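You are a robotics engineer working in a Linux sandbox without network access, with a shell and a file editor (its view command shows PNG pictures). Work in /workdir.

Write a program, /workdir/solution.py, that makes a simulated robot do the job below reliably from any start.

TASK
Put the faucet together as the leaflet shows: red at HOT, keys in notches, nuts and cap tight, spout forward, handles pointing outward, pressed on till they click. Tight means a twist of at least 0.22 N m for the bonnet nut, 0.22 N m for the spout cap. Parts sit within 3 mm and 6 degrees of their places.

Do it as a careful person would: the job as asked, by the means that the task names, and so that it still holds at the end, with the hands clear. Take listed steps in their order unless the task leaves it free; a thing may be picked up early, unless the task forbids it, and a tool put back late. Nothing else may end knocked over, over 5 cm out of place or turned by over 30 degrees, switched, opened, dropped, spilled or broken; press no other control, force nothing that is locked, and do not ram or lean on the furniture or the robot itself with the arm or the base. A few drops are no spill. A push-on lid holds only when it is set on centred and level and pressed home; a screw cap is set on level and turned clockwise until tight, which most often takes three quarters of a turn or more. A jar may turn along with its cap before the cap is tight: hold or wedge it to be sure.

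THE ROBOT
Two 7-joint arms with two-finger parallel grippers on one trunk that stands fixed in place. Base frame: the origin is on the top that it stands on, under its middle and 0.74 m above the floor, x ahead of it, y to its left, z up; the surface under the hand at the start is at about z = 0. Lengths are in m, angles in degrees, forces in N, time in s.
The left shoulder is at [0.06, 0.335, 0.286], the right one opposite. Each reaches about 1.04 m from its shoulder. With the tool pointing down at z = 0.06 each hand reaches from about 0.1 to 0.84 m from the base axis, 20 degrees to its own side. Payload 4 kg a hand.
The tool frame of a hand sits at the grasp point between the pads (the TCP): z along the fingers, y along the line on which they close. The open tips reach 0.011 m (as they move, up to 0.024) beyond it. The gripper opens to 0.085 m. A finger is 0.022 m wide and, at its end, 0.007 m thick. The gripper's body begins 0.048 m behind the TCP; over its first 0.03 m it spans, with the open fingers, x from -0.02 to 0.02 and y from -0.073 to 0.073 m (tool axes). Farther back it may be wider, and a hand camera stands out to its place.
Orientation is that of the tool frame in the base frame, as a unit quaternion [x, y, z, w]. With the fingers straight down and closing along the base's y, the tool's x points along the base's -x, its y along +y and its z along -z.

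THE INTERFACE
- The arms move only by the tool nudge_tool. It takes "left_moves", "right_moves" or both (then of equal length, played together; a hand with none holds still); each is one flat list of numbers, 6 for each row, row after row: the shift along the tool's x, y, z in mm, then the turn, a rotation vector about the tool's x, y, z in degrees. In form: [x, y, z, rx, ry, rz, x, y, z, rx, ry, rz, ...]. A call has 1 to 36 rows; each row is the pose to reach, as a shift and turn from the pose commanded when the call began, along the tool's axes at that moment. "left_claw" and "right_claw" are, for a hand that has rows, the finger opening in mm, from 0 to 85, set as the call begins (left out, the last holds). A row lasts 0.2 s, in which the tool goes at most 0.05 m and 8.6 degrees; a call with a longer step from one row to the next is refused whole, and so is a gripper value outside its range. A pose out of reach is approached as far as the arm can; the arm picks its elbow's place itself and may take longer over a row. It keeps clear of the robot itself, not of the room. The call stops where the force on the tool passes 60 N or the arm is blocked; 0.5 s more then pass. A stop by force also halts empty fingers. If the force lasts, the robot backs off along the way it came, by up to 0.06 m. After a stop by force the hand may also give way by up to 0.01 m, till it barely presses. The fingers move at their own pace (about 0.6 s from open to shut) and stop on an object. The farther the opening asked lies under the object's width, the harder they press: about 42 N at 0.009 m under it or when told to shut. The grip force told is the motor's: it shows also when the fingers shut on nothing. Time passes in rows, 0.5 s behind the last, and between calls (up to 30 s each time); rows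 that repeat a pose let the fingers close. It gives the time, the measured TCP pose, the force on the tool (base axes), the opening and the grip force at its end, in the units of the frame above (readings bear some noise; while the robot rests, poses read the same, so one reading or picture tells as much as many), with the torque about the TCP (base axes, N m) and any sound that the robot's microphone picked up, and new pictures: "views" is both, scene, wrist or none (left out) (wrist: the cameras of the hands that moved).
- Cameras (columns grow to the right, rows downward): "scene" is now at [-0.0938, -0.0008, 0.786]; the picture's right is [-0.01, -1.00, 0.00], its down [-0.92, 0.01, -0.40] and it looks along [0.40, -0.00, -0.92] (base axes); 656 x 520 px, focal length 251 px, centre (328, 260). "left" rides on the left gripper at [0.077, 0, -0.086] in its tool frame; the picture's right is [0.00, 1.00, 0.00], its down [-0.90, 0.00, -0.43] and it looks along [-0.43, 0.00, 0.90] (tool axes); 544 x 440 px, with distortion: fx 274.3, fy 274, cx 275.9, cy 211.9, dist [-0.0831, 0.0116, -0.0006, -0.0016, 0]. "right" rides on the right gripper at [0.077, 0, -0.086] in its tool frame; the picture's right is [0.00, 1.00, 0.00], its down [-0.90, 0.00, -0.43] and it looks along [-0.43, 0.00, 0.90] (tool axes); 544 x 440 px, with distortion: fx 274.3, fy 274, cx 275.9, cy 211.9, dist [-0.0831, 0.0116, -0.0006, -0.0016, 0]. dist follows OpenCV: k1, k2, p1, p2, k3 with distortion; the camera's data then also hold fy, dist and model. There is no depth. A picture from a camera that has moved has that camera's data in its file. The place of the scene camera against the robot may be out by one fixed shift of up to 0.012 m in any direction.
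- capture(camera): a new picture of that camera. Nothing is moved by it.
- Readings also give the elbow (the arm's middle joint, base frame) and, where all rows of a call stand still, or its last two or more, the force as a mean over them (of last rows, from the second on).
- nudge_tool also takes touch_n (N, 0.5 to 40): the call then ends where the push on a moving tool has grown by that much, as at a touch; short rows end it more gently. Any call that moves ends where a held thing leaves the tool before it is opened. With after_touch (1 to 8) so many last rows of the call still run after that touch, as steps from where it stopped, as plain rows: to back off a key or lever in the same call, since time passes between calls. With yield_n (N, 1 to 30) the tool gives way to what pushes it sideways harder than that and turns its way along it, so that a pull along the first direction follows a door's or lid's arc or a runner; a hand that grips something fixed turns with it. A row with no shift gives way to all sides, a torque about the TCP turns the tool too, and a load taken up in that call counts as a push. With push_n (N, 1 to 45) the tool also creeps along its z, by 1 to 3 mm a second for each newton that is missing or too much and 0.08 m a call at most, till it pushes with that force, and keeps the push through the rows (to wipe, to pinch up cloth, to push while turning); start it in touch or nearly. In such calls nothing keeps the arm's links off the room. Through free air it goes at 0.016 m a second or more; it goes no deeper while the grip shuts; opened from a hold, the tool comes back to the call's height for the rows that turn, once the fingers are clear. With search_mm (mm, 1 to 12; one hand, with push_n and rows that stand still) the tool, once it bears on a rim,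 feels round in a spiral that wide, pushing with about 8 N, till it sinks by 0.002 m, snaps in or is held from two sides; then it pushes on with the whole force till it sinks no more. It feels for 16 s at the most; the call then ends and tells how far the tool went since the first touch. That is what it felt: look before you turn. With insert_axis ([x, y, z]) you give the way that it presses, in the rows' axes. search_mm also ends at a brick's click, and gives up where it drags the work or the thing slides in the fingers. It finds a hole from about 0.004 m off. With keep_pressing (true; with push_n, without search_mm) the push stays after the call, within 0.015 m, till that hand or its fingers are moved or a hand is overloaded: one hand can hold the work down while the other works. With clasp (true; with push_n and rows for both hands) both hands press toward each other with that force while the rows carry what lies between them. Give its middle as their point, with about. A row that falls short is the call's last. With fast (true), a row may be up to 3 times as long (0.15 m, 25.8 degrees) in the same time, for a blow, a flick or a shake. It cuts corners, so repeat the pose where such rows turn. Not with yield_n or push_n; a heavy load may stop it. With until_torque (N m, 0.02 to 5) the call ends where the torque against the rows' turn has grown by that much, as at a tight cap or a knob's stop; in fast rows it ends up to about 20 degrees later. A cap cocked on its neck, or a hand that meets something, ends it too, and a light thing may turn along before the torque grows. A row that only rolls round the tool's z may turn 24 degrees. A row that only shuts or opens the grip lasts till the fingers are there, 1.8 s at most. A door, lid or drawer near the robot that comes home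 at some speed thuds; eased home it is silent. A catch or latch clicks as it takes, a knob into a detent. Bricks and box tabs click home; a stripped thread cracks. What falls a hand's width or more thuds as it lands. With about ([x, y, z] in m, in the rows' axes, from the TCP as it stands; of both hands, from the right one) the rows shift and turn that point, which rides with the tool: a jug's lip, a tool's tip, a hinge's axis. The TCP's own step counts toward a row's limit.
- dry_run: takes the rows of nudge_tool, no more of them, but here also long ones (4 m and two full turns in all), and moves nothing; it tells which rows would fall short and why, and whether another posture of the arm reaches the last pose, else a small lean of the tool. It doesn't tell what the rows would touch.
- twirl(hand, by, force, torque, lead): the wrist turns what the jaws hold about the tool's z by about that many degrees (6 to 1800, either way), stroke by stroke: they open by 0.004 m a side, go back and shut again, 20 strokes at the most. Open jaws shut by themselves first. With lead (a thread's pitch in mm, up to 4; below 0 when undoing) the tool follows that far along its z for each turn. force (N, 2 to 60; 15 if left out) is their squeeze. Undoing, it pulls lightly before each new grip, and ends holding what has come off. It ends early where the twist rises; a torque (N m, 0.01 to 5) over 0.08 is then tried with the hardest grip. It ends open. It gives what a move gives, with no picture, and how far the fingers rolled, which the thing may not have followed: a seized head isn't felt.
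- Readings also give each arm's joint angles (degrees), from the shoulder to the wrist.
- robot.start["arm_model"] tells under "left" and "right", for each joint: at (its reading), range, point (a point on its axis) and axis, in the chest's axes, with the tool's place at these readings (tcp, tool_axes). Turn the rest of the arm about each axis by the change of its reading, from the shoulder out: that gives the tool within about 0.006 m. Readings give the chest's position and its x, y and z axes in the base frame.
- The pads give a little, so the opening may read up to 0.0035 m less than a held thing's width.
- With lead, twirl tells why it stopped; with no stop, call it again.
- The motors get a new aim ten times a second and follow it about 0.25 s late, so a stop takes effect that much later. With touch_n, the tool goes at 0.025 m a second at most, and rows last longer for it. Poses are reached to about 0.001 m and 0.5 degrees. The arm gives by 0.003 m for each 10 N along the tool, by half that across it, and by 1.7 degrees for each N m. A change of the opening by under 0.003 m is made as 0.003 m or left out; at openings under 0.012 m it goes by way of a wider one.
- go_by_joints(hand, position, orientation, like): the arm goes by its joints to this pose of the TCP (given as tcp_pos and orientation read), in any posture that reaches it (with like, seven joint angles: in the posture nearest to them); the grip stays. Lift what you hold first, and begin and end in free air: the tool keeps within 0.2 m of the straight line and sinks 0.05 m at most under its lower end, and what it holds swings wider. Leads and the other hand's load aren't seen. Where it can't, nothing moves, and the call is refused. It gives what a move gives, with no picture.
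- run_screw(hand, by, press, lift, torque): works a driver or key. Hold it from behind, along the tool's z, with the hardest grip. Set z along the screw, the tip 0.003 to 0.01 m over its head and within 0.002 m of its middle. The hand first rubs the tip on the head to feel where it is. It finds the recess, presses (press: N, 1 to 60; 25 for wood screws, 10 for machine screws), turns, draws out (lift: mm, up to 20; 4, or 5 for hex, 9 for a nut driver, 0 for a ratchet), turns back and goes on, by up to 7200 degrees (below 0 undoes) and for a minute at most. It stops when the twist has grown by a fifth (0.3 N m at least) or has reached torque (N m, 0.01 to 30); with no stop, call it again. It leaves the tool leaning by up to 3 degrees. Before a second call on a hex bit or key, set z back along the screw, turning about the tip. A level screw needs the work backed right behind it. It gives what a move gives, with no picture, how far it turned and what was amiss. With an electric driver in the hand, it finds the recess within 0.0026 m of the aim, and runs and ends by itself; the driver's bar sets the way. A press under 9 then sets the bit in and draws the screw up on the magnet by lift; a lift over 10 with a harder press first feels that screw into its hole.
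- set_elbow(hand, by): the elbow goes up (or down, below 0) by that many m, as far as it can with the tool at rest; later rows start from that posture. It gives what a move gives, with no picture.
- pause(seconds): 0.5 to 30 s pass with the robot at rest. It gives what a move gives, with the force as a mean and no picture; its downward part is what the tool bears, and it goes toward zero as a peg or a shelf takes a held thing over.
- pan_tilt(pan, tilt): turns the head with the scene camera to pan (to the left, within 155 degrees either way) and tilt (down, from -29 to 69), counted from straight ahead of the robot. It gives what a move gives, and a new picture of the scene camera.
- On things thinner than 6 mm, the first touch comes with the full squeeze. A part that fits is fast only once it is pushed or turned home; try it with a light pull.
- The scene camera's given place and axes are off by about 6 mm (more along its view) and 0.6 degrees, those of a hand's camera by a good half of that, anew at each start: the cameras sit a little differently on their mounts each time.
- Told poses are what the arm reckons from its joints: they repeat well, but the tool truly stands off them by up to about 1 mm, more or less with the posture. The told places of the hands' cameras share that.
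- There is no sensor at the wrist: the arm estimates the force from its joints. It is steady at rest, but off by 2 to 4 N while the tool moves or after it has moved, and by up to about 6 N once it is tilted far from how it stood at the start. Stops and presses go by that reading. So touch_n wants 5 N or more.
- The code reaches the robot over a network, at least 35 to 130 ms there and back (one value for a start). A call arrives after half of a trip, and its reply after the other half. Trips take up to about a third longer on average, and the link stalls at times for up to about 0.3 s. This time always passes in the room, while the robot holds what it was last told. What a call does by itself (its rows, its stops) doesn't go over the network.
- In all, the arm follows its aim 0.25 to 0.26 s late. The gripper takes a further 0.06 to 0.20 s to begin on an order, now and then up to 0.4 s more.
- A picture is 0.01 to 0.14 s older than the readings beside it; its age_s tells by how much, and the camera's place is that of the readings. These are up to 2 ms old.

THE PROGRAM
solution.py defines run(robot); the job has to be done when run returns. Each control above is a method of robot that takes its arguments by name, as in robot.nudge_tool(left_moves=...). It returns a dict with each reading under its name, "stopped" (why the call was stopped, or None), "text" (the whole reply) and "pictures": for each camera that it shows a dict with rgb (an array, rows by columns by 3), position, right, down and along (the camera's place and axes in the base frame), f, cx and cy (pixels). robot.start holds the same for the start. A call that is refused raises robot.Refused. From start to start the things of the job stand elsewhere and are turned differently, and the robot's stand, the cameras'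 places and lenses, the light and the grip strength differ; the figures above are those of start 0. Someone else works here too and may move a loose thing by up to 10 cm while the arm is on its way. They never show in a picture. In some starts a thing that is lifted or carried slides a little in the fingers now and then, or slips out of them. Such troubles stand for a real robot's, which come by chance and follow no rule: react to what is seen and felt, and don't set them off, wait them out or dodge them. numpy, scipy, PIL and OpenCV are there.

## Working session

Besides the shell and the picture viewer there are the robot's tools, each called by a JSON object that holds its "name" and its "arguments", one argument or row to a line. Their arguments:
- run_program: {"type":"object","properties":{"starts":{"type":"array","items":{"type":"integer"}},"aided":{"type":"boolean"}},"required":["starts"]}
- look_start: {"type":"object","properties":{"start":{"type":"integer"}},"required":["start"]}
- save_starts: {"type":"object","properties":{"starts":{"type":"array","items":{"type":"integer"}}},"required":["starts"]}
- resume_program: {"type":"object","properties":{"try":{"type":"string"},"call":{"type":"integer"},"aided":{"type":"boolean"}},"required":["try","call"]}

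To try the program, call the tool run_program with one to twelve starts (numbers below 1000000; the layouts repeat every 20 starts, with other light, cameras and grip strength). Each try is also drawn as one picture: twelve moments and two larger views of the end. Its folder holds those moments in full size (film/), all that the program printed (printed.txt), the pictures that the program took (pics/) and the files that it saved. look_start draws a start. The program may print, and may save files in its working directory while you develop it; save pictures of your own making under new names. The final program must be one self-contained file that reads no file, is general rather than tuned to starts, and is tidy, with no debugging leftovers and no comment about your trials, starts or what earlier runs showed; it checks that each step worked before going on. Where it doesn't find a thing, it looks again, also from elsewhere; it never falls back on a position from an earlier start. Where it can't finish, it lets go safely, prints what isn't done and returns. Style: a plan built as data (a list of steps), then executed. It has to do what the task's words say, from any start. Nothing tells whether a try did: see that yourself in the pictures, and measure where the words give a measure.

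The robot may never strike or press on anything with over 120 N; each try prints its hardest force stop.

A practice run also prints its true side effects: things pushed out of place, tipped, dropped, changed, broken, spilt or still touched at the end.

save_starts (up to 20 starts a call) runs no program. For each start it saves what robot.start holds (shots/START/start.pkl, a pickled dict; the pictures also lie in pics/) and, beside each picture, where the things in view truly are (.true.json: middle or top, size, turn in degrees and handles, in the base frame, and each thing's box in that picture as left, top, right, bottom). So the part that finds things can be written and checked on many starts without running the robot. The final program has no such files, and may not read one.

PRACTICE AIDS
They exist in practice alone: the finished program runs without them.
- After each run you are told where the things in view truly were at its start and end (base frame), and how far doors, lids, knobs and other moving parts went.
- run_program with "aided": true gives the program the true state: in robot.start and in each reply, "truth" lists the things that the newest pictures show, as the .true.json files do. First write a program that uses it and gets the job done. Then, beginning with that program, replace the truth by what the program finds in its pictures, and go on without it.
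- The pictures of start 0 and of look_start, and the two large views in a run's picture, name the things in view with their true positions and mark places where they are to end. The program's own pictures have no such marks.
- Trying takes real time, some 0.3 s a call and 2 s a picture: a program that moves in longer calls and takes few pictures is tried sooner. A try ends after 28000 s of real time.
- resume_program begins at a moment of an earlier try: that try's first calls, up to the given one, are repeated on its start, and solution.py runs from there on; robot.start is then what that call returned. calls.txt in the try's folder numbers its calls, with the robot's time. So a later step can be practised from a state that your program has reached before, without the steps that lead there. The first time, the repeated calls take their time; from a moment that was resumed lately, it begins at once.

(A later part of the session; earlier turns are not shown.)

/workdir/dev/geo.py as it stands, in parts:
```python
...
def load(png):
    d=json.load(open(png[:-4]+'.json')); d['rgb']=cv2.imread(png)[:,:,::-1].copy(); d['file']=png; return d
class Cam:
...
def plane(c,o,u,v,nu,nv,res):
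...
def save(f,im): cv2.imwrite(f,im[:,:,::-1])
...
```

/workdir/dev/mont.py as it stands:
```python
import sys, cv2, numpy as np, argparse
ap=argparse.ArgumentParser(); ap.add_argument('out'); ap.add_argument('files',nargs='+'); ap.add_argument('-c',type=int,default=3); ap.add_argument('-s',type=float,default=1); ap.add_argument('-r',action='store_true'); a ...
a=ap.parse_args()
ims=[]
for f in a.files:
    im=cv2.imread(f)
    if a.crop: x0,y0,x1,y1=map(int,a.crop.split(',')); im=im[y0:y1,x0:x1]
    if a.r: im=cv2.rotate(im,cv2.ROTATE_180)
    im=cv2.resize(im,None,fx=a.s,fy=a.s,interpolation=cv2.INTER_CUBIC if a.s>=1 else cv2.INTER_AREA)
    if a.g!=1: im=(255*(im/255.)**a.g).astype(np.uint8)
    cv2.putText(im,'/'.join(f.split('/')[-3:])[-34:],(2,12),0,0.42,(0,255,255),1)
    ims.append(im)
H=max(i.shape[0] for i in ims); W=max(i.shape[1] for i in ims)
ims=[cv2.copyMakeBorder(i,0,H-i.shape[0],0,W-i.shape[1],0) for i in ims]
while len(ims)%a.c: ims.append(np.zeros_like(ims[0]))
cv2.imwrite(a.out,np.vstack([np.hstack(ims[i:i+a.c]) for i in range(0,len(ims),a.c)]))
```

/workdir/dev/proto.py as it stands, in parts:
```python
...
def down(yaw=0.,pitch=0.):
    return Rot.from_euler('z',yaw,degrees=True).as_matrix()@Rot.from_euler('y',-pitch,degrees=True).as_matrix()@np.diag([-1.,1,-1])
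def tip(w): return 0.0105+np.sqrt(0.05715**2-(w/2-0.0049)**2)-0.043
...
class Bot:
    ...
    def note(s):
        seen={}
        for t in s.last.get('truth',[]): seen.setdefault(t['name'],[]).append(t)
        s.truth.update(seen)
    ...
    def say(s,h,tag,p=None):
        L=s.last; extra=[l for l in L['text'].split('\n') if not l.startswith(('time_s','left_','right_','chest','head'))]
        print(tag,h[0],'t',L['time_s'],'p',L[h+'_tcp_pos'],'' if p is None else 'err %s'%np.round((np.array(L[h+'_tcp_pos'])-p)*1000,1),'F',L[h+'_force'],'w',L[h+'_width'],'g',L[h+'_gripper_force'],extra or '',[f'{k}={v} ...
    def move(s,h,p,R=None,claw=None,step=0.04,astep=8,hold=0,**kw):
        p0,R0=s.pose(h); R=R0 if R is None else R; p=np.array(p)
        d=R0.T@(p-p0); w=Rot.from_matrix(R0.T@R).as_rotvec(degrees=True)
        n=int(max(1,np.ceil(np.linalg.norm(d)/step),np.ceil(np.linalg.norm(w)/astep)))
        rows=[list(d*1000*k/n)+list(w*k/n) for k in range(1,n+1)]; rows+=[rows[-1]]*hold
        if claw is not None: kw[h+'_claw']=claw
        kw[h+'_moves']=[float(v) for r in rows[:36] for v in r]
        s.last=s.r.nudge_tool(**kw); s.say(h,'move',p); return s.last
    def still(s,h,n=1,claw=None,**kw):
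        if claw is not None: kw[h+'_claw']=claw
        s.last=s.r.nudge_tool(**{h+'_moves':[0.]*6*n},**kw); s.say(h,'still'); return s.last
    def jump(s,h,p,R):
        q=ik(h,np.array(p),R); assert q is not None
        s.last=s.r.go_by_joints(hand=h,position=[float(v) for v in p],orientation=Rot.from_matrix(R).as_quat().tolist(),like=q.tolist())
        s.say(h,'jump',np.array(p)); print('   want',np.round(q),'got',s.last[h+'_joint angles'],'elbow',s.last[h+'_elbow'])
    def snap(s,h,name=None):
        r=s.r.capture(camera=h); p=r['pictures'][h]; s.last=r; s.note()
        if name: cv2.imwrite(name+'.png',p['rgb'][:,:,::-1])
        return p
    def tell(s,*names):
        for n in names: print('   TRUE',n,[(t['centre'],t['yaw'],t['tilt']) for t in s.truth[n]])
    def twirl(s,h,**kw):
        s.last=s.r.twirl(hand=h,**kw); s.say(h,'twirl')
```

{"name": "run_program", "arguments": {
  "starts": [5],
  "aided": true
}}

```text
start 5: the program crashed; ended at 13 s after 7 calls; force stops 0; side effects: faucet cold cartridge is still touched; picture: runs/005_start5/film.png
truly, at the start (base frame, m): red cartridge middle [0.058, -0.113, 0.031], turned 139.0 degrees; blue cartridge middle [0.25, 0.07, 0.04], turned 101.0 degrees; diverter valve middle [0.438, 0.013, 0.029], turned -44.0 degrees; bearing ring middle [0.198, -0.13, 0.004], turned -132.0 degrees; spout middle [0.356, 0.265, 0.059], turned -90.0 degrees; bonnet nut middle [0.443, 0.083, 0.021], turned -178.0 degrees; hot handle middle [0.416, 0.19, 0.026], turned 0.0 degrees; bonnet nut middle [0.384, 0.05, 0.021], turned 172.0 degrees; cold handle middle [0.218, 0.18, 0.026], turned -166.0 degrees; spout cap middle [0.297, 0.115, 0.026], turned 90.0 degrees; leaflet middle [0.594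, 0.13, 0.133], turned -90.0 degrees; faucet parts board middle [0.335, 0.15, 0.031], turned -90.0 degrees; faucet body middle [0.4, -0.21, 0.071], turned -90.0 degrees
truly, at the end (base frame, m): red cartridge middle [0.058, -0.113, 0.031], turned 139.0 degrees; blue cartridge middle [0.25, 0.07, 0.04], turned 101.0 degrees; diverter valve middle [0.438, 0.013, 0.029], turned -44.0 degrees; bearing ring middle [0.198, -0.13, 0.004], turned -132.0 degrees; spout middle [0.356, 0.265, 0.059], turned -90.0 degrees; bonnet nut middle [0.443, 0.083, 0.021], turned -178.0 degrees; hot handle middle [0.416, 0.19, 0.026], turned 0.0 degrees; bonnet nut middle [0.384, 0.05, 0.021], turned 172.0 degrees; cold handle middle [0.218, 0.18, 0.026], turned -166.0 degrees; spout cap middle [0.297, 0.115, 0.026], turned 90.0 degrees; faucet parts board middle [0.335, 0.15, 0.031], turned -90.0 degrees; faucet body middle [0.4, -0.21, 0.071], turned -90.0 degrees; leaflet middle [0.594, 0.13, 0.133], turned -90.0 degrees
jump l t 4.1 p [0.33, 0.3302, 0.2998] err [ 0.   0.2 -0.2] F [0.6, -0.8, -0.1] w 0.0851 g 0.0  
   want [ -0.  -4.   0. 112.  -0.  72.  90.] got [-3.5, -3.9, -3.2, 111.7, 0.0, 72.2, 90.3] elbow [0.031, 0.334, 0.7061]
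jump r t 9.1 p [0.25, 0.0679, 0.2194] err [-0.3 -0.4 -0.6] F [0.1, 0.4, -0.3] w 0.0851 g 0.0  
   want [64. 23.  0. 95.  0. 63. 56.] got [62.6, 22.8, -2.2, 94.6, 0.8, 62.7, 54.8] elbow [0.1399, -0.1879, 0.6738]
move r t 10.8 p [0.2507, 0.0688, 0.1054] err [0.4 0.5 0.8] F [-2.3, 0.4, -1.0] w 0.0352 g 0.0 ["right joints allow a turn about the tool's z of: [270.0, -180.0]"] ["right joints allow a turn about the tool's z of=[270.0, -180.0]"]
move r t 11.9 p [0.2504, 0.068, 0.0745] err [ 0.1 -0.3 -0.1] F [0.2, 2.4, 0.3] w 0.0352 g 0.0 ["right joints allow a turn about the tool's z of: [270.0, -180.0]"] ["right joints allow a turn about the tool's z of=[270.0, -180.0]"]
still r t 13.2 p [0.2508, 0.0682, 0.0746]  F [-0.1, 1.9, -0.1] w 0.0101 g 39.8 ["right joints allow a turn about the tool's z of: [270.0, -180.0]"] ["right joints allow a turn about the tool's z of=[270.0, -180.0]"]
Traceback (most recent call last):
  File "solution.py", line 81, in run
    b.move(h,[c[0],c[1],0.22],down(yaw))
    ~~~~~~^^^^^^^^^^^^^^^^^^^^^^^^^^^^^^
  File "solution.py", line 46, in move
    p0,R0=s.pose(h); R=R0 if R is None else R; p=np.array(p)
          ~~~~~~^^^
  File "solution.py", line 41, in pose
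    return np.array(s.last[h+'_tcp_pos']),Rot.from_quat(s.last[h+'_orientation']).as_matrix()
                    ~~~~~~^^^^^^^^^^^^^^
KeyError: 'right_tcp_pos'
```

```bash
cd /workdir; python3 - <<'EOF'
for f in ['dev/proto.py','solution.py']:
    s=open(f).read()
    s=s.replace("p=r['pictures'][h]; s.last=r; s.note()","p=r['pictures'][h]; s.last['truth']=r.get('truth',[]); s.note()")
    s=s.replace("if not l.startswith(('time_s','left_','right_','chest','head'))]","if not l.startswith(('time_s','left_','right_','chest','head','left joints','right joints'))]")
    s=s.replace("k.startswith(('time_s','left_','right_','chest','head','text'","k.startswith(('time_s','left','right','chest','head','text'")
    open(f,'w').write(s)
EOF
```

```text
(no output)
```

{"name": "run_program", "arguments": {
  "starts": [5],
  "aided": true
}}

```text
start 5: the program ran to its end; ended at 69 s after 37 calls; force stops 0; side effects: none; picture: runs/006_start5/film.png
truly, at the start (base frame, m): red cartridge middle [0.058, -0.113, 0.031], turned 139.0 degrees; blue cartridge middle [0.25, 0.07, 0.04], turned 101.0 degrees; diverter valve middle [0.438, 0.013, 0.029], turned -44.0 degrees; bearing ring middle [0.198, -0.13, 0.004], turned -132.0 degrees; spout middle [0.356, 0.265, 0.059], turned -90.0 degrees; bonnet nut middle [0.443, 0.083, 0.021], turned -178.0 degrees; hot handle middle [0.416, 0.19, 0.026], turned 0.0 degrees; bonnet nut middle [0.384, 0.05, 0.021], turned 172.0 degrees; cold handle middle [0.218, 0.18, 0.026], turned -166.0 degrees; spout cap middle [0.297, 0.115, 0.026], turned 90.0 degrees; leaflet middle [0.594, 0.13, 0.133], turned -90.0 degrees; faucet parts board middle [0.335, 0.15, 0.031], turned -90.0 degrees; faucet body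 middle [0.4, -0.21, 0.071], turned -90.0 degrees
truly, at the end (base frame, m): red cartridge middle [0.4, -0.11, 0.103], turned -90.0 degrees; blue cartridge middle [0.401, -0.31, 0.103], turned 90.0 degrees; diverter valve middle [0.438, 0.013, 0.029], turned -44.0 degrees; bearing ring middle [0.198, -0.13, 0.004], turned -132.0 degrees; spout middle [0.356, 0.265, 0.059], turned -90.0 degrees; bonnet nut middle [0.443, 0.083, 0.021], turned -178.0 degrees; hot handle middle [0.416, 0.19, 0.026], turned 0.0 degrees; bonnet nut middle [0.384, 0.05, 0.021], turned 172.0 degrees; cold handle middle [0.218, 0.18, 0.026], turned -166.0 degrees; spout cap middle [0.297, 0.115, 0.026], turned 90.0 degrees; faucet body middle [0.4, -0.21, 0.071], turned -90.0 degrees; leaflet middle [0.594, 0.13, 0.133], turned -90.0 degrees; faucet parts board middle [0.335, 0.15, 0.031], turned -90.0 degrees
0.132], 90.0, 0)]
move r t 22.4 p [0.3999, -0.3112, 0.1381] err [-0.1  0.4 12.5] F [-1.5, 1.8, 1.1] w 0.0101 g 40.0 ["stopped in row 10 (right hand): the force on the tool changed by as much as was asked; the commanded pose now lies on the row's line, as far along as the tool got"] 
   TRUE blue cartridge [([0.4, -0.31, 0.103], 90.0, 0)]
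still r t 25.1 p [0.4008, -0.3112, 0.1378]  F [-3.8, 1.2, 14.4] w 0.0101 g 39.9  
   TRUE blue cartridge [([0.401, -0.31, 0.103], 90.0, 0)]
still r t 26.6 p [0.4008, -0.3112, 0.1379]  F [-1.2, 1.4, -0.2] w 0.0355 g 0.1  
move r t 27.8 p [0.3987, -0.312, 0.2141] err [-1.3 -0.4 -5.9] F [-1.7, 0.5, -0.7] w 0.0355 g 0.1  
   TRUE blue cartridge [([0.401, -0.31, 0.103], 90.0, 0)]
jump r t 37.0 p [0.0595, -0.114, 0.2194] err [ 0.2  0.1 -0.6] F [-2.4, 1.3, 0.4] w 0.0355 g 0.2  
   want [ 90.  -6.   0. 130.   0.  56. -60.] got [86.5, -6.1, -2.9, 130.0, -0.4, 56.1, -59.0] elbow [0.063, -0.3759, 0.704]
move r t 38.4 p [0.059, -0.1146, 0.0969] err [-0.3 -0.5  1.3] F [-1.0, 0.6, 0.9] w 0.0355 g 0.0  
move r t 42.6 p [0.0598, -0.1133, 0.0645] err [ 0.5  0.8 -1.1] F [0.0, 1.0, 0.3] w 0.0355 g 0.1  
still r t 43.9 p [0.0594, -0.1136, 0.0652]  F [-0.4, 1.7, -1.7] w 0.0101 g 39.9  
move r t 45.4 p [0.0591, -0.1153, 0.2205] err [-0.2 -1.2  0.5] F [-2.0, 1.0, -1.0] w 0.0101 g 39.5  
jump r t 58.8 p [0.4002, -0.1085, 0.2201] err [ 0.2 -0.1  0.1] F [-2.6, 3.1, -2.0] w 0.0101 g 39.9  
   want [ 33.  18.   0. 101.   0.  60. 128.] got [31.7, 18.5, -1.7, 101.1, 0.9, 60.5, 127.3] elbow [0.1761, -0.2639, 0.685]
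move r t 59.8 p [0.3997, -0.1083, 0.1726] err [-0.3  0.1 -0. ] F [-2.6, 2.0, -0.5] w 0.0101 g 39.4  
move r t 60.6 p [0.3997, -0.1083, 0.166] err [-0.3  0.1 -0.6] F [-2.4, 0.1, 0.0] w 0.0101 g 39.8  
   TRUE red cartridge [([0.4, -0.11, 0.132], -91.0, 0)]
move r t 63.2 p [0.3994, -0.1085, 0.1371] err [-0.6 -0.1 11.5] F [-3.2, 0.7, 1.9] w 0.0101 g 39.9 ["stopped in row 10 (right hand): the force on the tool changed by as much as was asked; the commanded pose now lies on the row's line, as far along as the tool got"] 
   TRUE red cartridge [([0.399, -0.11, 0.103], -90.0, 0)]
still r t 66.0 p [0.4001, -0.1077, 0.1369]  F [-5.9, -1.2, 14.4] w 0.0101 g 39.9  
   TRUE red cartridge [([0.4, -0.11, 0.103], -90.0, 0)]
still r t 67.7 p [0.4001, -0.1078, 0.1369]  F [-0.6, -0.4, 1.1] w 0.0355 g 0.0  
move r t 68.9 p [0.4002, -0.1089, 0.2147] err [ 0.2 -0.5 -5.3] F [-1.2, 0.4, -1.4] w 0.0355 g 0.0  
   TRUE red cartridge [([0.4, -0.11, 0.103], -90.0, 0)]
```

```bash
cd /workdir; cat runs/006_start5/printed.txt | head -60; python3 dev/mont.py /tmp/a.png $(ls runs/006_start5/pics/*_right.png | tail -n +2) -c 6 -s 1.5 --crop 176,130,376,370
```

```text
jump l t 4.1 p [0.3299, 0.3297, 0.2999] err [-0.1 -0.3 -0.1] F [0.1, -1.0, 0.5] w 0.0851 g 0.0  
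   want [ -0.  -4.   0. 112.  -0.  72.  90.] got [-2.8, -3.8, -2.7, 111.6, 0.0, 72.3, 90.0] elbow [0.032, 0.334, 0.7061]
jump r t 9.1 p [0.2503, 0.068, 0.22] err [-0.  -0.3  0. ] F [1.6, 0.6, 0.7] w 0.0851 g 0.1  
   want [64. 23.  0. 95.  0. 63. 56.] got [61.8, 22.9, -3.4, 94.4, 1.4, 63.0, 54.3] elbow [0.142, -0.188, 0.674]
move r t 10.8 p [0.2506, 0.0686, 0.1046] err [ 0.3  0.3 -0. ] F [-2.1, 1.3, 0.1] w 0.0352 g 0.1  
move r t 11.7 p [0.2505, 0.0687, 0.0746] err [ 0.2  0.4 -0. ] F [-1.3, 1.3, 0.4] w 0.0352 g 0.0  
still r t 13.0 p [0.2504, 0.0689, 0.075]  F [-0.4, 1.9, 0.3] w 0.0101 g 39.4  
move r t 14.6 p [0.2505, 0.0676, 0.2209] err [ 0.2 -0.7  0.9] F [-1.1, 0.3, -1.4] w 0.0101 g 40.7  
jump r t 18.1 p [0.4, -0.312, 0.2202] err [ 0.  -0.4  0.2] F [-0.3, 1.3, -0.6] w 0.0101 g 39.6  
   want [  3.  10.   0. 112.   0.  57. 106.] got [4.2, 10.3, 1.6, 112.5, -0.4, 57.1, 106.7] elbow [0.1351, -0.3301, 0.7]
move r t 19.1 p [0.3995, -0.3118, 0.1724] err [-0.5 -0.2 -0.2] F [-1.1, 3.4, 0.1] w 0.0101 g 40.2  
move r t 19.9 p [0.4006, -0.3112, 0.1666] err [ 0.6  0.4 -0. ] F [0.7, 1.7, 0.9] w 0.0101 g 39.5  
   TRUE blue cartridge [([0.4, -0.31, 0.132], 90.0, 0)]
move r t 22.4 p [0.3999, -0.3112, 0.1381] err [-0.1  0.4 12.5] F [-1.5, 1.8, 1.1] w 0.0101 g 40.0 ["stopped in row 10 (right hand): the force on the tool changed by as much as was asked; the commanded pose now lies on the row's line, as far along as the tool got"] 
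   TRUE blue cartridge [([0.4, -0.31, 0.103], 90.0, 0)]
still r t 25.1 p [0.4008, -0.3112, 0.1378]  F [-3.8, 1.2, 14.4] w 0.0101 g 39.9  
   TRUE blue cartridge [([0.401, -0.31, 0.103], 90.0, 0)]
still r t 26.6 p [0.4008, -0.3112, 0.1379]  F [-1.2, 1.4, -0.2] w 0.0355 g 0.1  
move r t 27.8 p [0.3987, -0.312, 0.2141] err [-1.3 -0.4 -5.9] F [-1.7, 0.5, -0.7] w 0.0355 g 0.1  
   TRUE blue cartridge [([0.401, -0.31, 0.103], 90.0, 0)]
jump r t 37.0 p [0.0595, -0.114, 0.2194] err [ 0.2  0.1 -0.6] F [-2.4, 1.3, 0.4] w 0.0355 g 0.2  
   want [ 90.  -6.   0. 130.   0.  56. -60.] got [86.5, -6.1, -2.9, 130.0, -0.4, 56.1, -59.0] elbow [0.063, -0.3759, 0.704]
move r t 38.4 p [0.059, -0.1146, 0.0969] err [-0.3 -0.5  1.3] F [-1.0, 0.6, 0.9] w 0.0355 g 0.0  
move r t 42.6 p [0.0598, -0.1133, 0.0645] err [ 0.5  0.8 -1.1] F [0.0, 1.0, 0.3] w 0.0355 g 0.1  
still r t 43.9 p [0.0594, -0.1136, 0.0652]  F [-0.4, 1.7, -1.7] w 0.0101 g 39.9  
move r t 45.4 p [0.0591, -0.1153, 0.2205] err [-0.2 -1.2  0.5] F [-2.0, 1.0, -1.0] w 0.0101 g 39.5  
jump r t 58.8 p [0.4002, -0.1085, 0.2201] err [ 0.2 -0.1  0.1] F [-2.6, 3.1, -2.0] w 0.0101 g 39.9  
   want [ 33.  18.   0. 101.   0.  60. 128.] got [31.7, 18.5, -1.7, 101.1, 0.9, 60.5, 127.3] elbow [0.1761, -0.2639, 0.685]
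move r t 59.8 p [0.3997, -0.1083, 0.1726] err [-0.3  0.1 -0. ] F [-2.6, 2.0, -0.5] w 0.0101 g 39.4  
move r t 60.6 p [0.3997, -0.1083, 0.166] err [-0.3  0.1 -0.6] F [-2.4, 0.1, 0.0] w 0.0101 g 39.8  
   TRUE red cartridge [([0.4, -0.11, 0.132], -91.0, 0)]
move r t 63.2 p [0.3994, -0.1085, 0.1371] err [-0.6 -0.1 11.5] F [-3.2, 0.7, 1.9] w 0.0101 g 39.9 ["stopped in row 10 (right hand): the force on the tool changed by as much as was asked; the commanded pose now lies on the row's line, as far along as the tool got"] 
   TRUE red cartridge [([0.399, -0.11, 0.103], -90.0, 0)]
still r t 66.0 p [0.4001, -0.1077, 0.1369]  F [-5.9, -1.2, 14.4] w 0.0101 g 39.9  
   TRUE red cartridge [([0.4, -0.11, 0.103], -90.0, 0)]
still r t 67.7 p [0.4001, -0.1078, 0.1369]  F [-0.6, -0.4, 1.1] w 0.0355 g 0.0  
move r t 68.9 p [0.4002, -0.1089, 0.2147] err [ 0.2 -0.5 -5.3] F [-1.2, 0.4, -1.4] w 0.0355 g 0.0  
   TRUE red cartridge [([0.4, -0.11, 0.103], -90.0, 0)]
```

View /tmp/a.png

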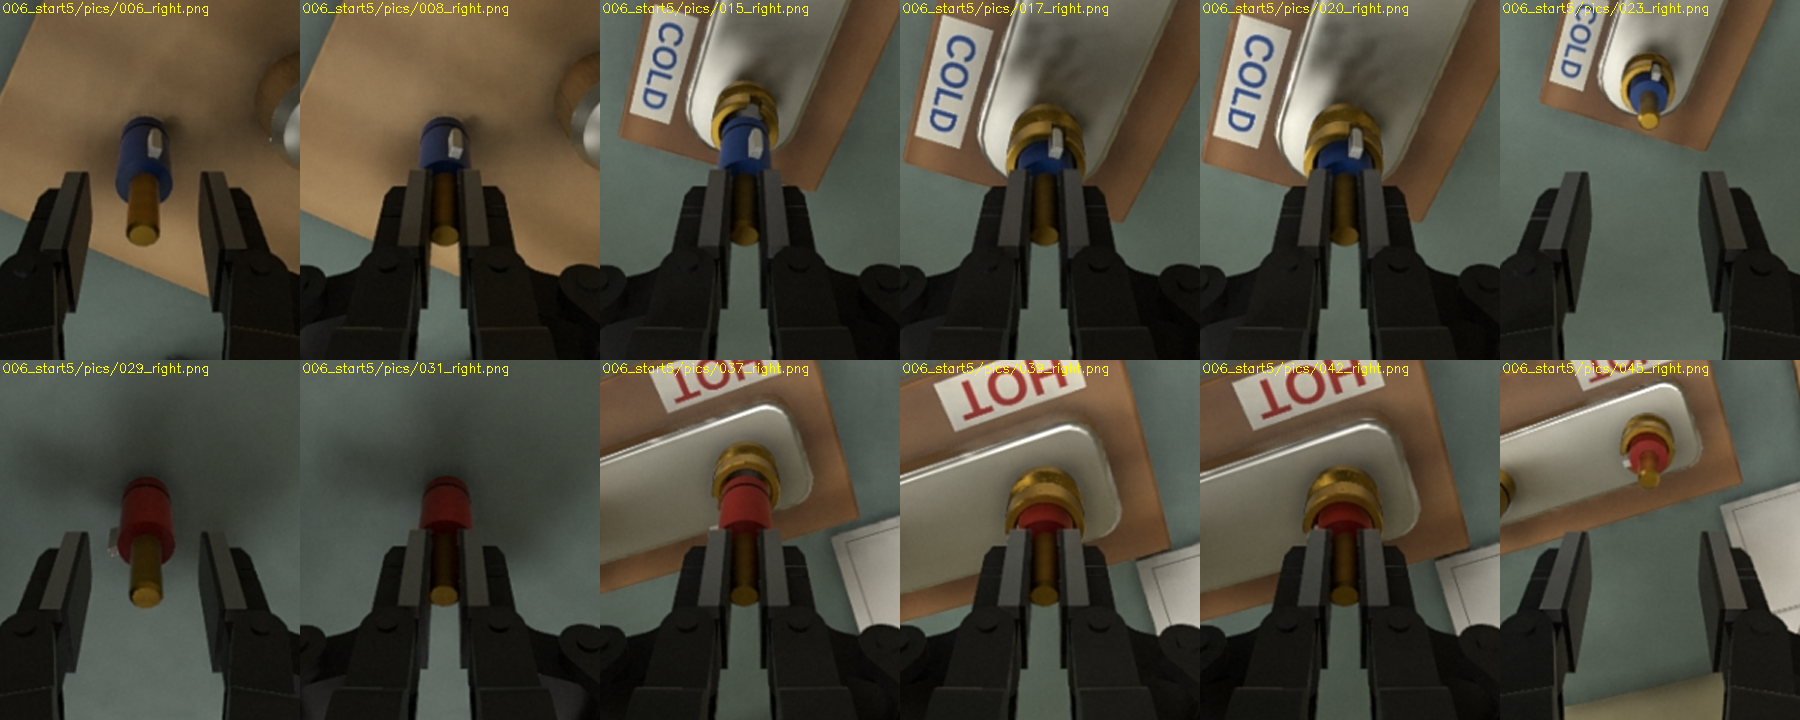

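```bash
cd /workdir; tail -3 runs/006_start5/calls.txt; cat dev/proto.py > solution.py; cat >> solution.py <<'EOF'
def pick(b,h,c,z,yaw,w,open_,hi=.23):
    b.jump(h,[c[0],c[1],hi],down(yaw))
    b.move(h,[c[0],c[1],z+.03],down(yaw),claw=open_)
    b.move(h,[c[0],c[1],z],down(yaw),step=.015)
    b.still(h,1,claw=0)
    b.move(h,[c[0],c[1],hi],down(yaw))
def run(robot):
    b=Bot(robot)
    h='right'
    b.jump(h,[.4,-.2,.25],down(-90))
    for c,seat in [([.384,.05],[.4,-.3116]),([.443,.083],[.4,-.1084])]:
        gz=.005+tip(.038); R=down(-90)
        pick(b,h,c,.009+gz,-90,.038,60)
        b.jump(h,[*seat,0.22],R)
        b.move(h,[*seat,0.115+gz+.01],R)
        b.move(h,[*seat,0.115+gz+.004],R)
        b.snap(h); b.tell('bonnet nut')
        b.move(h,[*seat,0.07+gz],R,step=.004,touch_n=6)
        b.snap(h); b.tell('bonnet nut')
        for k in range(2):
            b.twirl(h,by=1080,torque=.4,lead=1.5)
            b.snap(h); b.tell('bonnet nut','faucet body')
        b.still(h,1,claw=55)
        b.move(h,[*seat,0.22],R)
        b.last=robot.pause(seconds=.5); b.say(h,'pause')
        b.snap(h); b.tell('bonnet nut')
    post=[.4,-.21]
    gz=.028+tip(.012)
    pick(b,h,[.438,.013],.009+gz,-90,.012,35,.25)
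    b.jump(h,[*post,0.25],R)
    b.move(h,[*post,0.142+gz+.01],R)
    b.move(h,[*post,0.142+gz+.004],R)
    b.snap(h); b.tell('diverter valve')
    b.move(h,[*post,0.11+gz],R,step=.004,touch_n=6)
    b.snap(h); b.tell('diverter valve')
    b.still(h,1,claw=35)
    b.move(h,[*post,0.25],R)
    b.snap(h); b.tell('diverter valve')
    gz=.001+tip(.042)
    R=down(-30)
    pick(b,h,[.198,-.13],gz,-30,.042,60,.25)
    b.jump(h,[*post,0.25],R)
    b.move(h,[*post,0.142+gz+.01],R)
    b.move(h,[*post,0.142+gz+.004],R)
    b.snap(h); b.tell('bearing ring')
    b.move(h,[*post,0.07+gz],R,step=.004,touch_n=6)
    b.snap(h); b.tell('bearing ring')
    b.still(h,1,claw=60)
    b.move(h,[*post,0.25],R)
    b.snap(h); b.tell('bearing ring','diverter valve')
EOF
```

```text
35 67.7 s nudge_tool
36 68.9 s nudge_tool
37 68.9 s capture
```

{"name": "resume_program", "arguments": {
  "try": "006_start5",
  "call": 36,
  "aided": true
}}

```text
start 5: the program ran to its end; ended at 344 s after 67 calls; force stops 0; side effects: none; picture: runs/007_start5/film.png
truly, at the start (base frame, m): red cartridge middle [0.058, -0.113, 0.031], turned 139.0 degrees; blue cartridge middle [0.25, 0.07, 0.04], turned 101.0 degrees; diverter valve middle [0.438, 0.013, 0.029], turned -44.0 degrees; bearing ring middle [0.198, -0.13, 0.004], turned -132.0 degrees; spout middle [0.356, 0.265, 0.059], turned -90.0 degrees; bonnet nut middle [0.443, 0.083, 0.021], turned -178.0 degrees; hot handle middle [0.416, 0.19, 0.026], turned 0.0 degrees; bonnet nut middle [0.384, 0.05, 0.021], turned 172.0 degrees; cold handle middle [0.218, 0.18, 0.026], turned -166.0 degrees; spout cap middle [0.297, 0.115, 0.026], turned 90.0 degrees; leaflet middle [0.594, 0.13, 0.133], turned -90.0 degrees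; faucet parts board middle [0.335, 0.15, 0.031], turned -90.0 degrees; faucet body middle [0.4, -0.21, 0.071], turned -90.0 degrees
truly, at the end (base frame, m): red cartridge middle [0.4, -0.11, 0.103], turned -90.0 degrees; blue cartridge middle [0.4, -0.31, 0.103], turned 90.0 degrees; diverter valve middle [0.4, -0.21, 0.134], turned -44.0 degrees; bearing ring middle [0.4, -0.21, 0.076], turned -131.0 degrees; spout middle [0.356, 0.265, 0.059], turned -90.0 degrees; bonnet nut middle [0.4, -0.109, 0.1], turned 159.0 degrees; hot handle middle [0.416, 0.19, 0.026], turned 0.0 degrees; bonnet nut middle [0.399, -0.312, 0.1], turned 152.0 degrees; cold handle middle [0.218, 0.18, 0.026], turned -166.0 degrees; spout cap middle [0.297, 0.115, 0.026], turned 90.0 degrees; faucet body middle [0.4, -0.21, 0.071], turned -90.0 degrees; faucet parts board middle [0.335, 0.15, 0.031], turned -90.0 degrees; leaflet middle [0.594, 0.13, 0.133], turned -90.0 degrees
0.2098, 0.2043] err [ 0.   0.2 -0.3] F [-2.9, 0.9, -0.3] w 0.012 g 40.1  
move r t 319.1 p [0.4003, -0.2097, 0.1994] err [0.3 0.3 0.8] F [-2.3, 2.5, 0.2] w 0.012 g 40.0  
   TRUE diverter valve [([0.4, -0.209, 0.167], -44.0, 1)]
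move r t 321.9 p [0.3993, -0.2099, 0.1668] err [-0.7  0.1  4.2] F [0.8, 2.6, 2.9] w 0.012 g 39.6 ["stopped in row 10 (right hand): the force on the tool changed by as much as was asked; the commanded pose now lies on the row's line, as far along as the tool got"] 
   TRUE diverter valve [([0.399, -0.21, 0.134], -44.0, 1)]
still r t 323.1 p [0.3993, -0.2099, 0.1667]  F [0.7, 2.6, 2.3] w 0.0355 g 0.0  
move r t 324.3 p [0.4003, -0.2108, 0.2506] err [ 0.3 -0.8  0.6] F [-2.4, 1.6, -1.3] w 0.0355 g 0.0  
   TRUE diverter valve [([0.4, -0.21, 0.134], -44.0, 0)]
jump r t 326.8 p [0.1975, -0.1301, 0.2501] err [-0.5 -0.1  0.1] F [-2.6, 3.0, 0.4] w 0.0355 g 0.2  
   want [ 55.  -5.   0. 122.   0.  62.  95.] got [52.1, -5.0, -2.5, 122.5, -0.5, 62.3, 95.8] elbow [0.0421, -0.3621, 0.7049]
move r t 328.6 p [0.1987, -0.1307, 0.0535] err [ 0.7 -0.7  0.2] F [-2.4, 1.3, 1.2] w 0.0604 g 0.0  
move r t 329.7 p [0.1983, -0.1301, 0.0229] err [ 0.3 -0.1 -0.4] F [-2.9, 2.3, 1.2] w 0.0604 g 0.1  
still r t 331.4 p [0.1978, -0.1304, 0.0229]  F [-2.4, 1.5, -0.6] w 0.0441 g 39.7  
move r t 333.2 p [0.1986, -0.1292, 0.2497] err [ 0.6  0.8 -0.3] F [-0.9, -0.1, -0.3] w 0.0441 g 39.3  
jump r t 335.8 p [0.4003, -0.2106, 0.2497] err [ 0.3 -0.6 -0.3] F [-2.4, 1.9, -0.7] w 0.0441 g 38.9  
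   want [ 19.  11.   0. 106.   0.  64. 131.] got [18.1, 10.9, -1.1, 105.5, 0.2, 63.6, 130.8] elbow [0.137, -0.3102, 0.6991]
move r t 336.7 p [0.3996, -0.21, 0.1751] err [-0.4  0.  -0.2] F [-0.5, 0.2, 1.9] w 0.0441 g 39.9  
move r t 337.5 p [0.3997, -0.2099, 0.17] err [-0.3  0.1  0.7] F [-1.1, 0.9, 0.2] w 0.0441 g 39.9  
   TRUE bearing ring [([0.399, -0.21, 0.151], -131.0, 0)]
move r t 341.9 p [0.4007, -0.2098, 0.1062] err [ 0.7  0.2 12.9] F [0.7, -0.1, 2.1] w 0.0441 g 39.6 ["stopped in row 19 (right hand): the force on the tool changed by as much as was asked; the commanded pose now lies on the row's line, as far along as the tool got"] 
   TRUE bearing ring [([0.4, -0.21, 0.087], -132.0, 0)]
still r t 342.9 p [0.4006, -0.2098, 0.1063]  F [0.9, 0.1, 1.5] w 0.0608 g 0.0  
move r t 344.3 p [0.399, -0.2102, 0.2499] err [-1.  -0.2 -0.1] F [-2.5, 1.1, -1.3] w 0.0608 g 0.0  
   TRUE bearing ring [([0.4, -0.21, 0.076], -131.0, 0)]
   TRUE diverter valve [([0.4, -0.21, 0.134], -44.0, 0)]
```

```bash
cd /workdir; ls runs; cat runs/007*/printed.txt | grep -v want | cut -c1-330 | head -60; python3 dev/mont.py /tmp/a.png $(ls runs/007*/pics/*_right.png | tail -n 16) -c 6 -s 1.5 --crop 176,130,376,370
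```

```text
002_start5
003_start5
004_start5
005_start5
006_start5
007_start5
jump r t 72.6 p [0.3995, -0.2, 0.2497] err [-0.5  0.  -0.3] F [0.2, 2.5, -1.5] w 0.0355 g 0.1  
jump r t 74.8 p [0.3837, 0.05, 0.2301] err [-0.3  0.   0.1] F [-0.7, 0.9, 1.0] w 0.0355 g 0.1  
move r t 76.4 p [0.3844, 0.0498, 0.066] err [ 0.4 -0.2 -0.9] F [-1.7, 0.7, -1.0] w 0.0604 g 0.2  
move r t 77.4 p [0.3838, 0.0509, 0.0373] err [-0.2  0.9  0.4] F [-2.0, 1.8, 0.4] w 0.0604 g 0.0  
still r t 79.1 p [0.384, 0.0504, 0.0374]  F [-1.9, 0.0, -0.6] w 0.0391 g 39.8  
move r t 80.8 p [0.3848, 0.0494, 0.231] err [ 0.8 -0.6  1. ] F [-1.1, 1.9, -1.5] w 0.0391 g 40.0  
jump r t 84.0 p [0.4004, -0.3114, 0.2202] err [0.4 0.2 0.2] F [-1.3, 1.5, -1.8] w 0.0391 g 39.6  
move r t 85.0 p [0.3988, -0.3115, 0.1526] err [-1.2  0.1 -0.3] F [-1.4, 2.1, -1.0] w 0.0391 g 39.4  
move r t 85.7 p [0.4004, -0.3115, 0.1469] err [0.4 0.1 0. ] F [-3.7, 0.4, 0.0] w 0.0391 g 39.6  
   TRUE bonnet nut [([0.443, 0.083, 0.021], -178.0, 0), ([0.4, -0.312, 0.131], 172.0, 1)]
move r t 88.2 p [0.4003, -0.311, 0.1206] err [ 0.3  0.6 22.7] F [-2.4, 1.1, -0.3] w 0.0391 g 39.2 ["stopped in row 9 (right hand): the force on the tool changed by as much as was asked; the commanded pose now lies on the row's line, as far along as the tool got"] 
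   TRUE bonnet nut [([0.443, 0.083, 0.021], -178.0, 0), ([0.4, -0.312, 0.104], 173.0, 0)]
twirl r t 154.8 p [0.3993, -0.3116, 0.1168]  F [-1.9, 1.1, -1.2] w 0.058 g 0.1 ['fingers rolled: 1030.0', 'strokes: 6'] ['fingers rolled=1030.0', 'strokes=6']
   TRUE bonnet nut [([0.443, 0.083, 0.021], -178.0, 0), ([0.4, -0.312, 0.1], -134.0, 0)]
   TRUE faucet body [([0.4, -0.21, 0.071], -90.0, 0)]
twirl r t 178.1 p [0.3993, -0.3121, 0.1167]  F [-2.6, 0.1, -0.8] w 0.0576 g 0.1 ['fingers rolled: 72.0', 'strokes: 3', 'stopped: the twist at the wrist rose to the torque asked for'] ['fingers rolled=72.0', 'strokes=3']
   TRUE bonnet nut [([0.443, 0.083, 0.021], -178.0, 0), ([0.399, -0.312, 0.1], 152.0, 0)]
   TRUE faucet body [([0.4, -0.21, 0.071], -90.0, 0)]
still r t 179.5 p [0.3993, -0.3121, 0.1167]  F [-2.6, 0.0, -0.8] w 0.0547 g 0.2  
move r t 184.0 p [0.3995, -0.3121, 0.2103] err [-0.5 -0.5 -9.7] F [-1.2, 0.5, -1.9] w 0.0547 g 0.2 ['right hand out of reach, approached as far as the arm can: row 19 (row 19: joint 6, 7 at its end (1 is at the shoulder); short by 0.005 m and 7.0 degrees)'] 
pause r t 185.1 p [0.3993, -0.3123, 0.2103]  F [-1.2, 0.6, -1.9] w 0.0547 g 0.0  
   TRUE bonnet nut [([0.443, 0.083, 0.021], -178.0, 0), ([0.399, -0.312, 0.1], 152.0, 0)]
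jump r t 197.0 p [0.4429, 0.0832, 0.23] err [-0.1  0.2  0. ] F [-2.5, -0.3, -2.5] w 0.0547 g 0.0  
move r t 198.6 p [0.4437, 0.0827, 0.067] err [ 0.7 -0.3  0.1] F [-2.4, 1.4, 1.5] w 0.0608 g 0.0  
move r t 199.8 p [0.443, 0.0828, 0.0366] err [ 0.  -0.2 -0.3] F [-1.8, 1.7, 0.5] w 0.0608 g 0.1  
still r t 201.5 p [0.4432, 0.0828, 0.0368]  F [-2.4, 1.1, 1.5] w 0.0384 g 39.4  
move r t 203.0 p [0.4419, 0.0831, 0.23] err [-1.1  0.1  0. ] F [-0.6, 1.1, -1.4] w 0.0384 g 39.6  
jump r t 205.4 p [0.4005, -0.1091, 0.2199] err [ 0.5 -0.7 -0.1] F [-1.9, 1.7, -0.6] w 0.0384 g 39.9  
move r t 206.4 p [0.3991, -0.1078, 0.1528] err [-0.9  0.6 -0.1] F [-1.6, 1.2, -1.1] w 0.0384 g 39.5  
move r t 207.1 p [0.4006, -0.1087, 0.1471] err [ 0.6 -0.3  0.2] F [-0.6, 2.0, 0.2] w 0.0384 g 39.5  
   TRUE bonnet nut [([0.401, -0.108, 0.131], -178.0, 0), ([0.399, -0.312, 0.1], 152.0, 0)]
move r t 209.6 p [0.3999, -0.1089, 0.1201] err [-0.1 -0.5 22.2] F [-2.4, 0.6, 1.6] w 0.0384 g 39.6 ["stopped in row 9 (right hand): the force on the tool changed by as much as was asked; the commanded pose now lies on the row's line, as far along as the tool got"] 
   TRUE bonnet nut [([0.4, -0.109, 0.104], -178.0, 0), ([0.399, -0.312, 0.1], 152.0, 0)]
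twirl r t 276.0 p [0.3999, -0.1086, 0.1162]  F [-0.9, 0.6, -1.3] w 0.0576 g 0.1 ['fingers rolled: 1000.0', 'strokes: 6'] ['fingers rolled=1000.0', 'strokes=6']
   TRUE bonnet nut [([0.4, -0.109, 0.1], -100.0, 0), ([0.399, -0.312, 0.1], 152.0, 0)]
   TRUE faucet body [([0.4, -0.21, 0.071], -90.0, 0)]
twirl r t 301.4 p [0.3998, -0.1085, 0.1155]  F [-1.0, 1.1, -0.7] w 0.0576 g 0.1 ['fingers rolled: 95.0', 'strokes: 3', 'stopped: the twist at the wrist rose to the torque asked for'] ['fingers rolled=95.0', 'strokes=3']
   TRUE bonnet nut [([0.4, -0.109, 0.1], 159.0, 0), ([0.399, -0.312, 0.1], 152.0, 0)]
   TRUE faucet body [([0.4, -0.21, 0.071], -90.0, 0)]
still r t 302.7 p [0.3998, -0.1085, 0.1155]  F [-0.9, 1.1, -0.7] w 0.0547 g 0.0  
move r t 306.9 p [0.3999, -0.1085, 0.2209] err [-0.1 -0.1  0.9] F [-0.4, 1.5, -1.1] w 0.0547 g 0.1  
pause r t 308.0 p [0.3998, -0.1085, 0.2205]  F [-0.4, 1.6, -1.1] w 0.0547 g 0.2  
   TRUE bonnet nut [([0.4, -0.109, 0.1], 159.0, 0), ([0.399, -0.312, 0.1], 152.0, 0)]
jump r t 309.9 p [0.4376, 0.0131, 0.2497] err [-0.4  0.1 -0.3] F [-2.5, 0.9, -1.7] w 0.0547 g 0.1  
move r t 311.3 p [0.4389, 0.0132, 0.0918] err [0.9 0.2 0.2] F [-2.4, -0.7, 2.3] w 0.0348 g 0.0  
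move r t 312.5 p [0.4372, 0.0129, 0.0616] err [-0.8 -0.1 -0. ] F [-2.0, 1.1, 1.7] w 0.0344 g 0.2  
still r t 313.7 p [0.4372, 0.0128, 0.0618]  F [-2.3, 0.7, 1.0] w 0.012 g 39.7  
move r t 315.3 p [0.438, 0.0127, 0.25] err [ 0.  -0.3  0. ] F [-2.3, 0.4, -2.5] w 0.012 g 39.9  
jump r t 317.4 p [0.4001, -0.2106, 0.2498] err [ 0.1 -0.6 -0.2] F [-1.3, 3.2, -0.2] w 0.012 g 39.7  
move r t 318.3 p [0.4, -0.2098, 0.2043] err [ 0.   0.2 -0.3] F [-2.9, 0.9, -0.3] w 0.012 g 40.1  
move r t 319.1 p [0.4003, -0.2097, 0.1994] err [0.3 0.3 0.8] F [-2.3, 2.5, 0.2] w 0.012 g 40.0  
   TRUE diverter valve [([0.4, -0.209, 0.167], -44.0, 1)]
move r t 321.9 p [0.3993, -0.2099, 0.1668] err [-0.7  0.1  4.2] F [0.8, 2.6, 2.9] w 0.012 g 39.6 ["stopped in row 10 (right hand): the force on the tool changed by as much as was asked; the commanded pose now lies on the row's line, as far along as the tool got"] 
   TRUE diverter valve [([0.399, -0.21, 0.134], -44.0, 1)]
still r t 323.1 p [0.3993, -0.2099, 0.1667]  F [0.7, 2.6, 2.3] w 0.0355 g 0.0  
move r t 324.3 p [0.4003, -0.2108, 0.2506] err [ 0.3 -0.8  0.6] F [-2.4, 1.6, -1.3] w 0.0355 g 0.0  
   TRUE diverter valve [([0.4, -0.21, 0.134], -44.0, 0)]
jump r t 326.8 p [0.1975, -0.1301, 0.2501] err [-0.5 -0.1  0.1] F [-2.6, 3.0, 0.4] w 0.0355 g 0.2  
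move r t 328.6 p [0.1987, -0.1307, 0.0535] err [ 0.7 -0.7  0.2] F [-2.4, 1.3, 1.2] w 0.0604 g 0.0  
move r t 329.7 p [0.1983, -0.1301, 0.0229] err [ 0.3 -0.1 -0.4] F [-2.9, 2.3, 1.2] w 0.0604 g 0.1  
```

View /tmp/a.png

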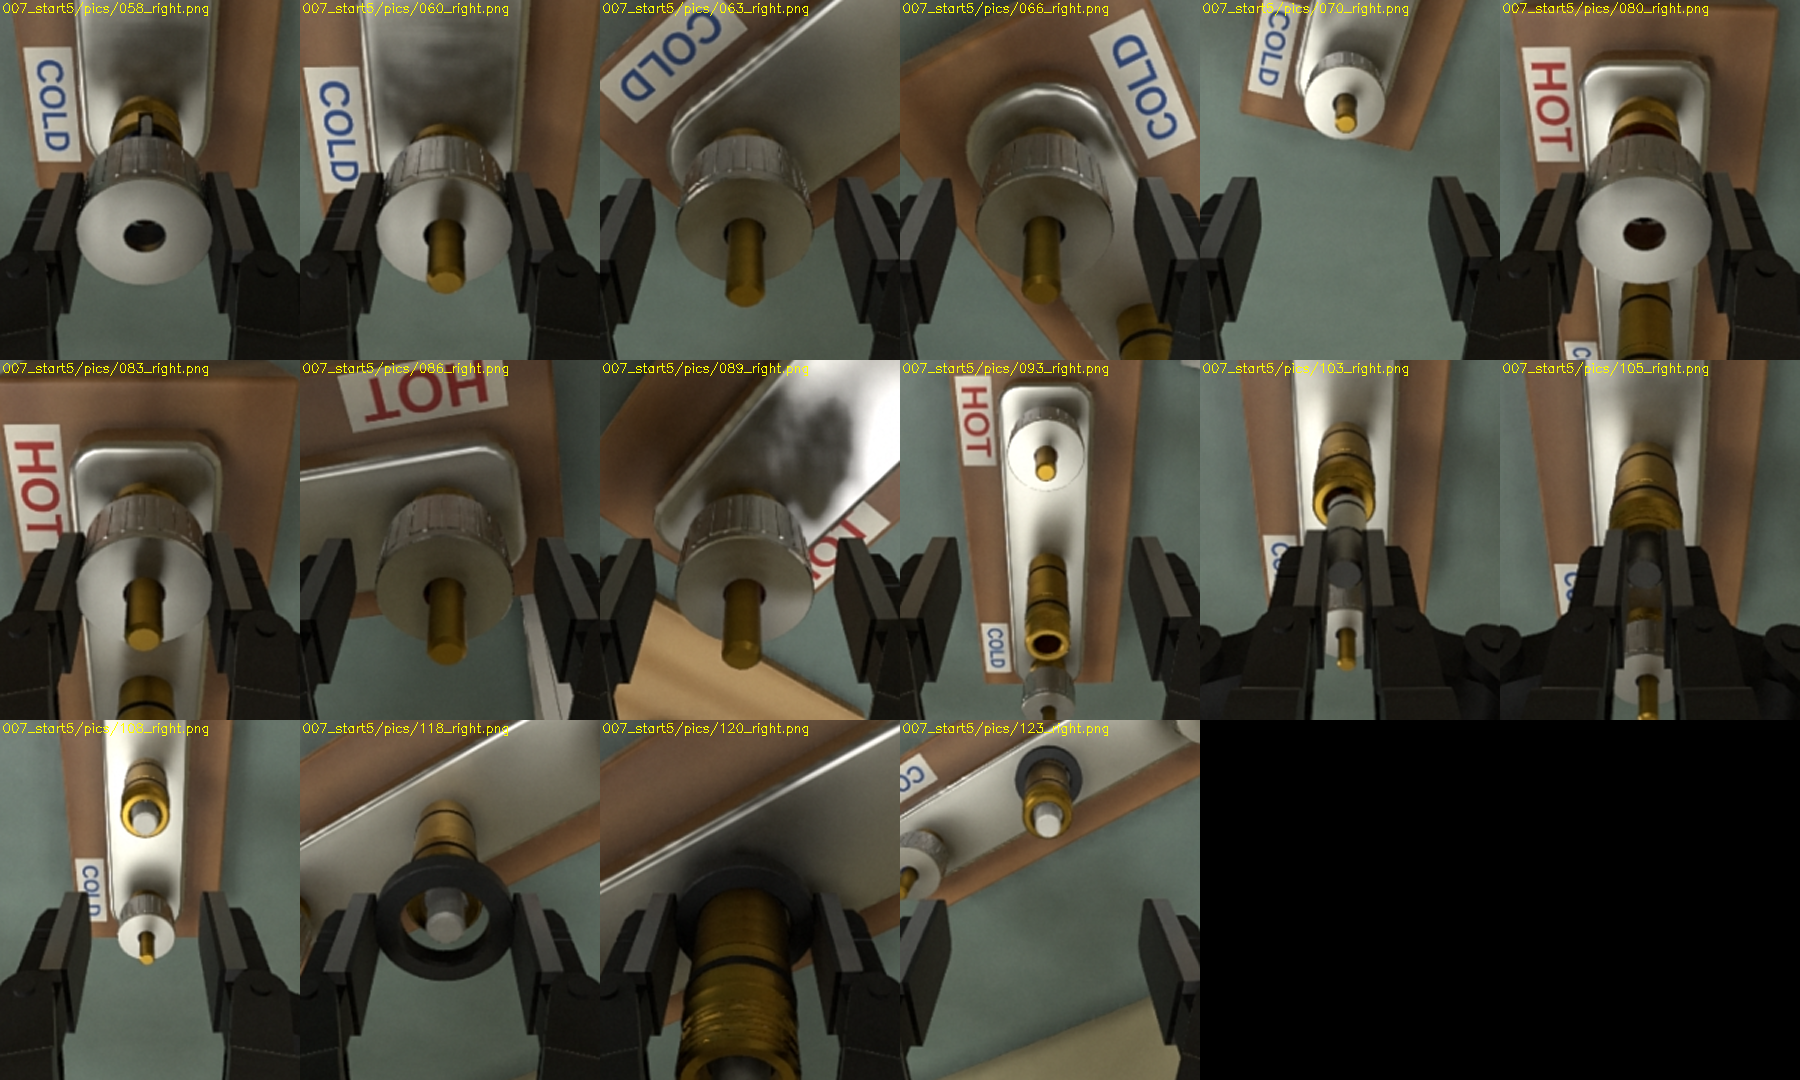

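```bash
cd /workdir
python3 - <<'EOF'
import sys; sys.path.insert(0,'dev')
from geo import *
C=[Cam(load(f'runs/004_start5/pics/{n}_left.png')) for n in ['057','064']]
a=[plane(c,[0.356,0.265,0],[1,0,0],[0,0,1],(-.125,.125),(-0.01,.125),.00022) for c in C]
save('/tmp/a.png',np.vstack(a))
EOF
```

```text
(no output)
```

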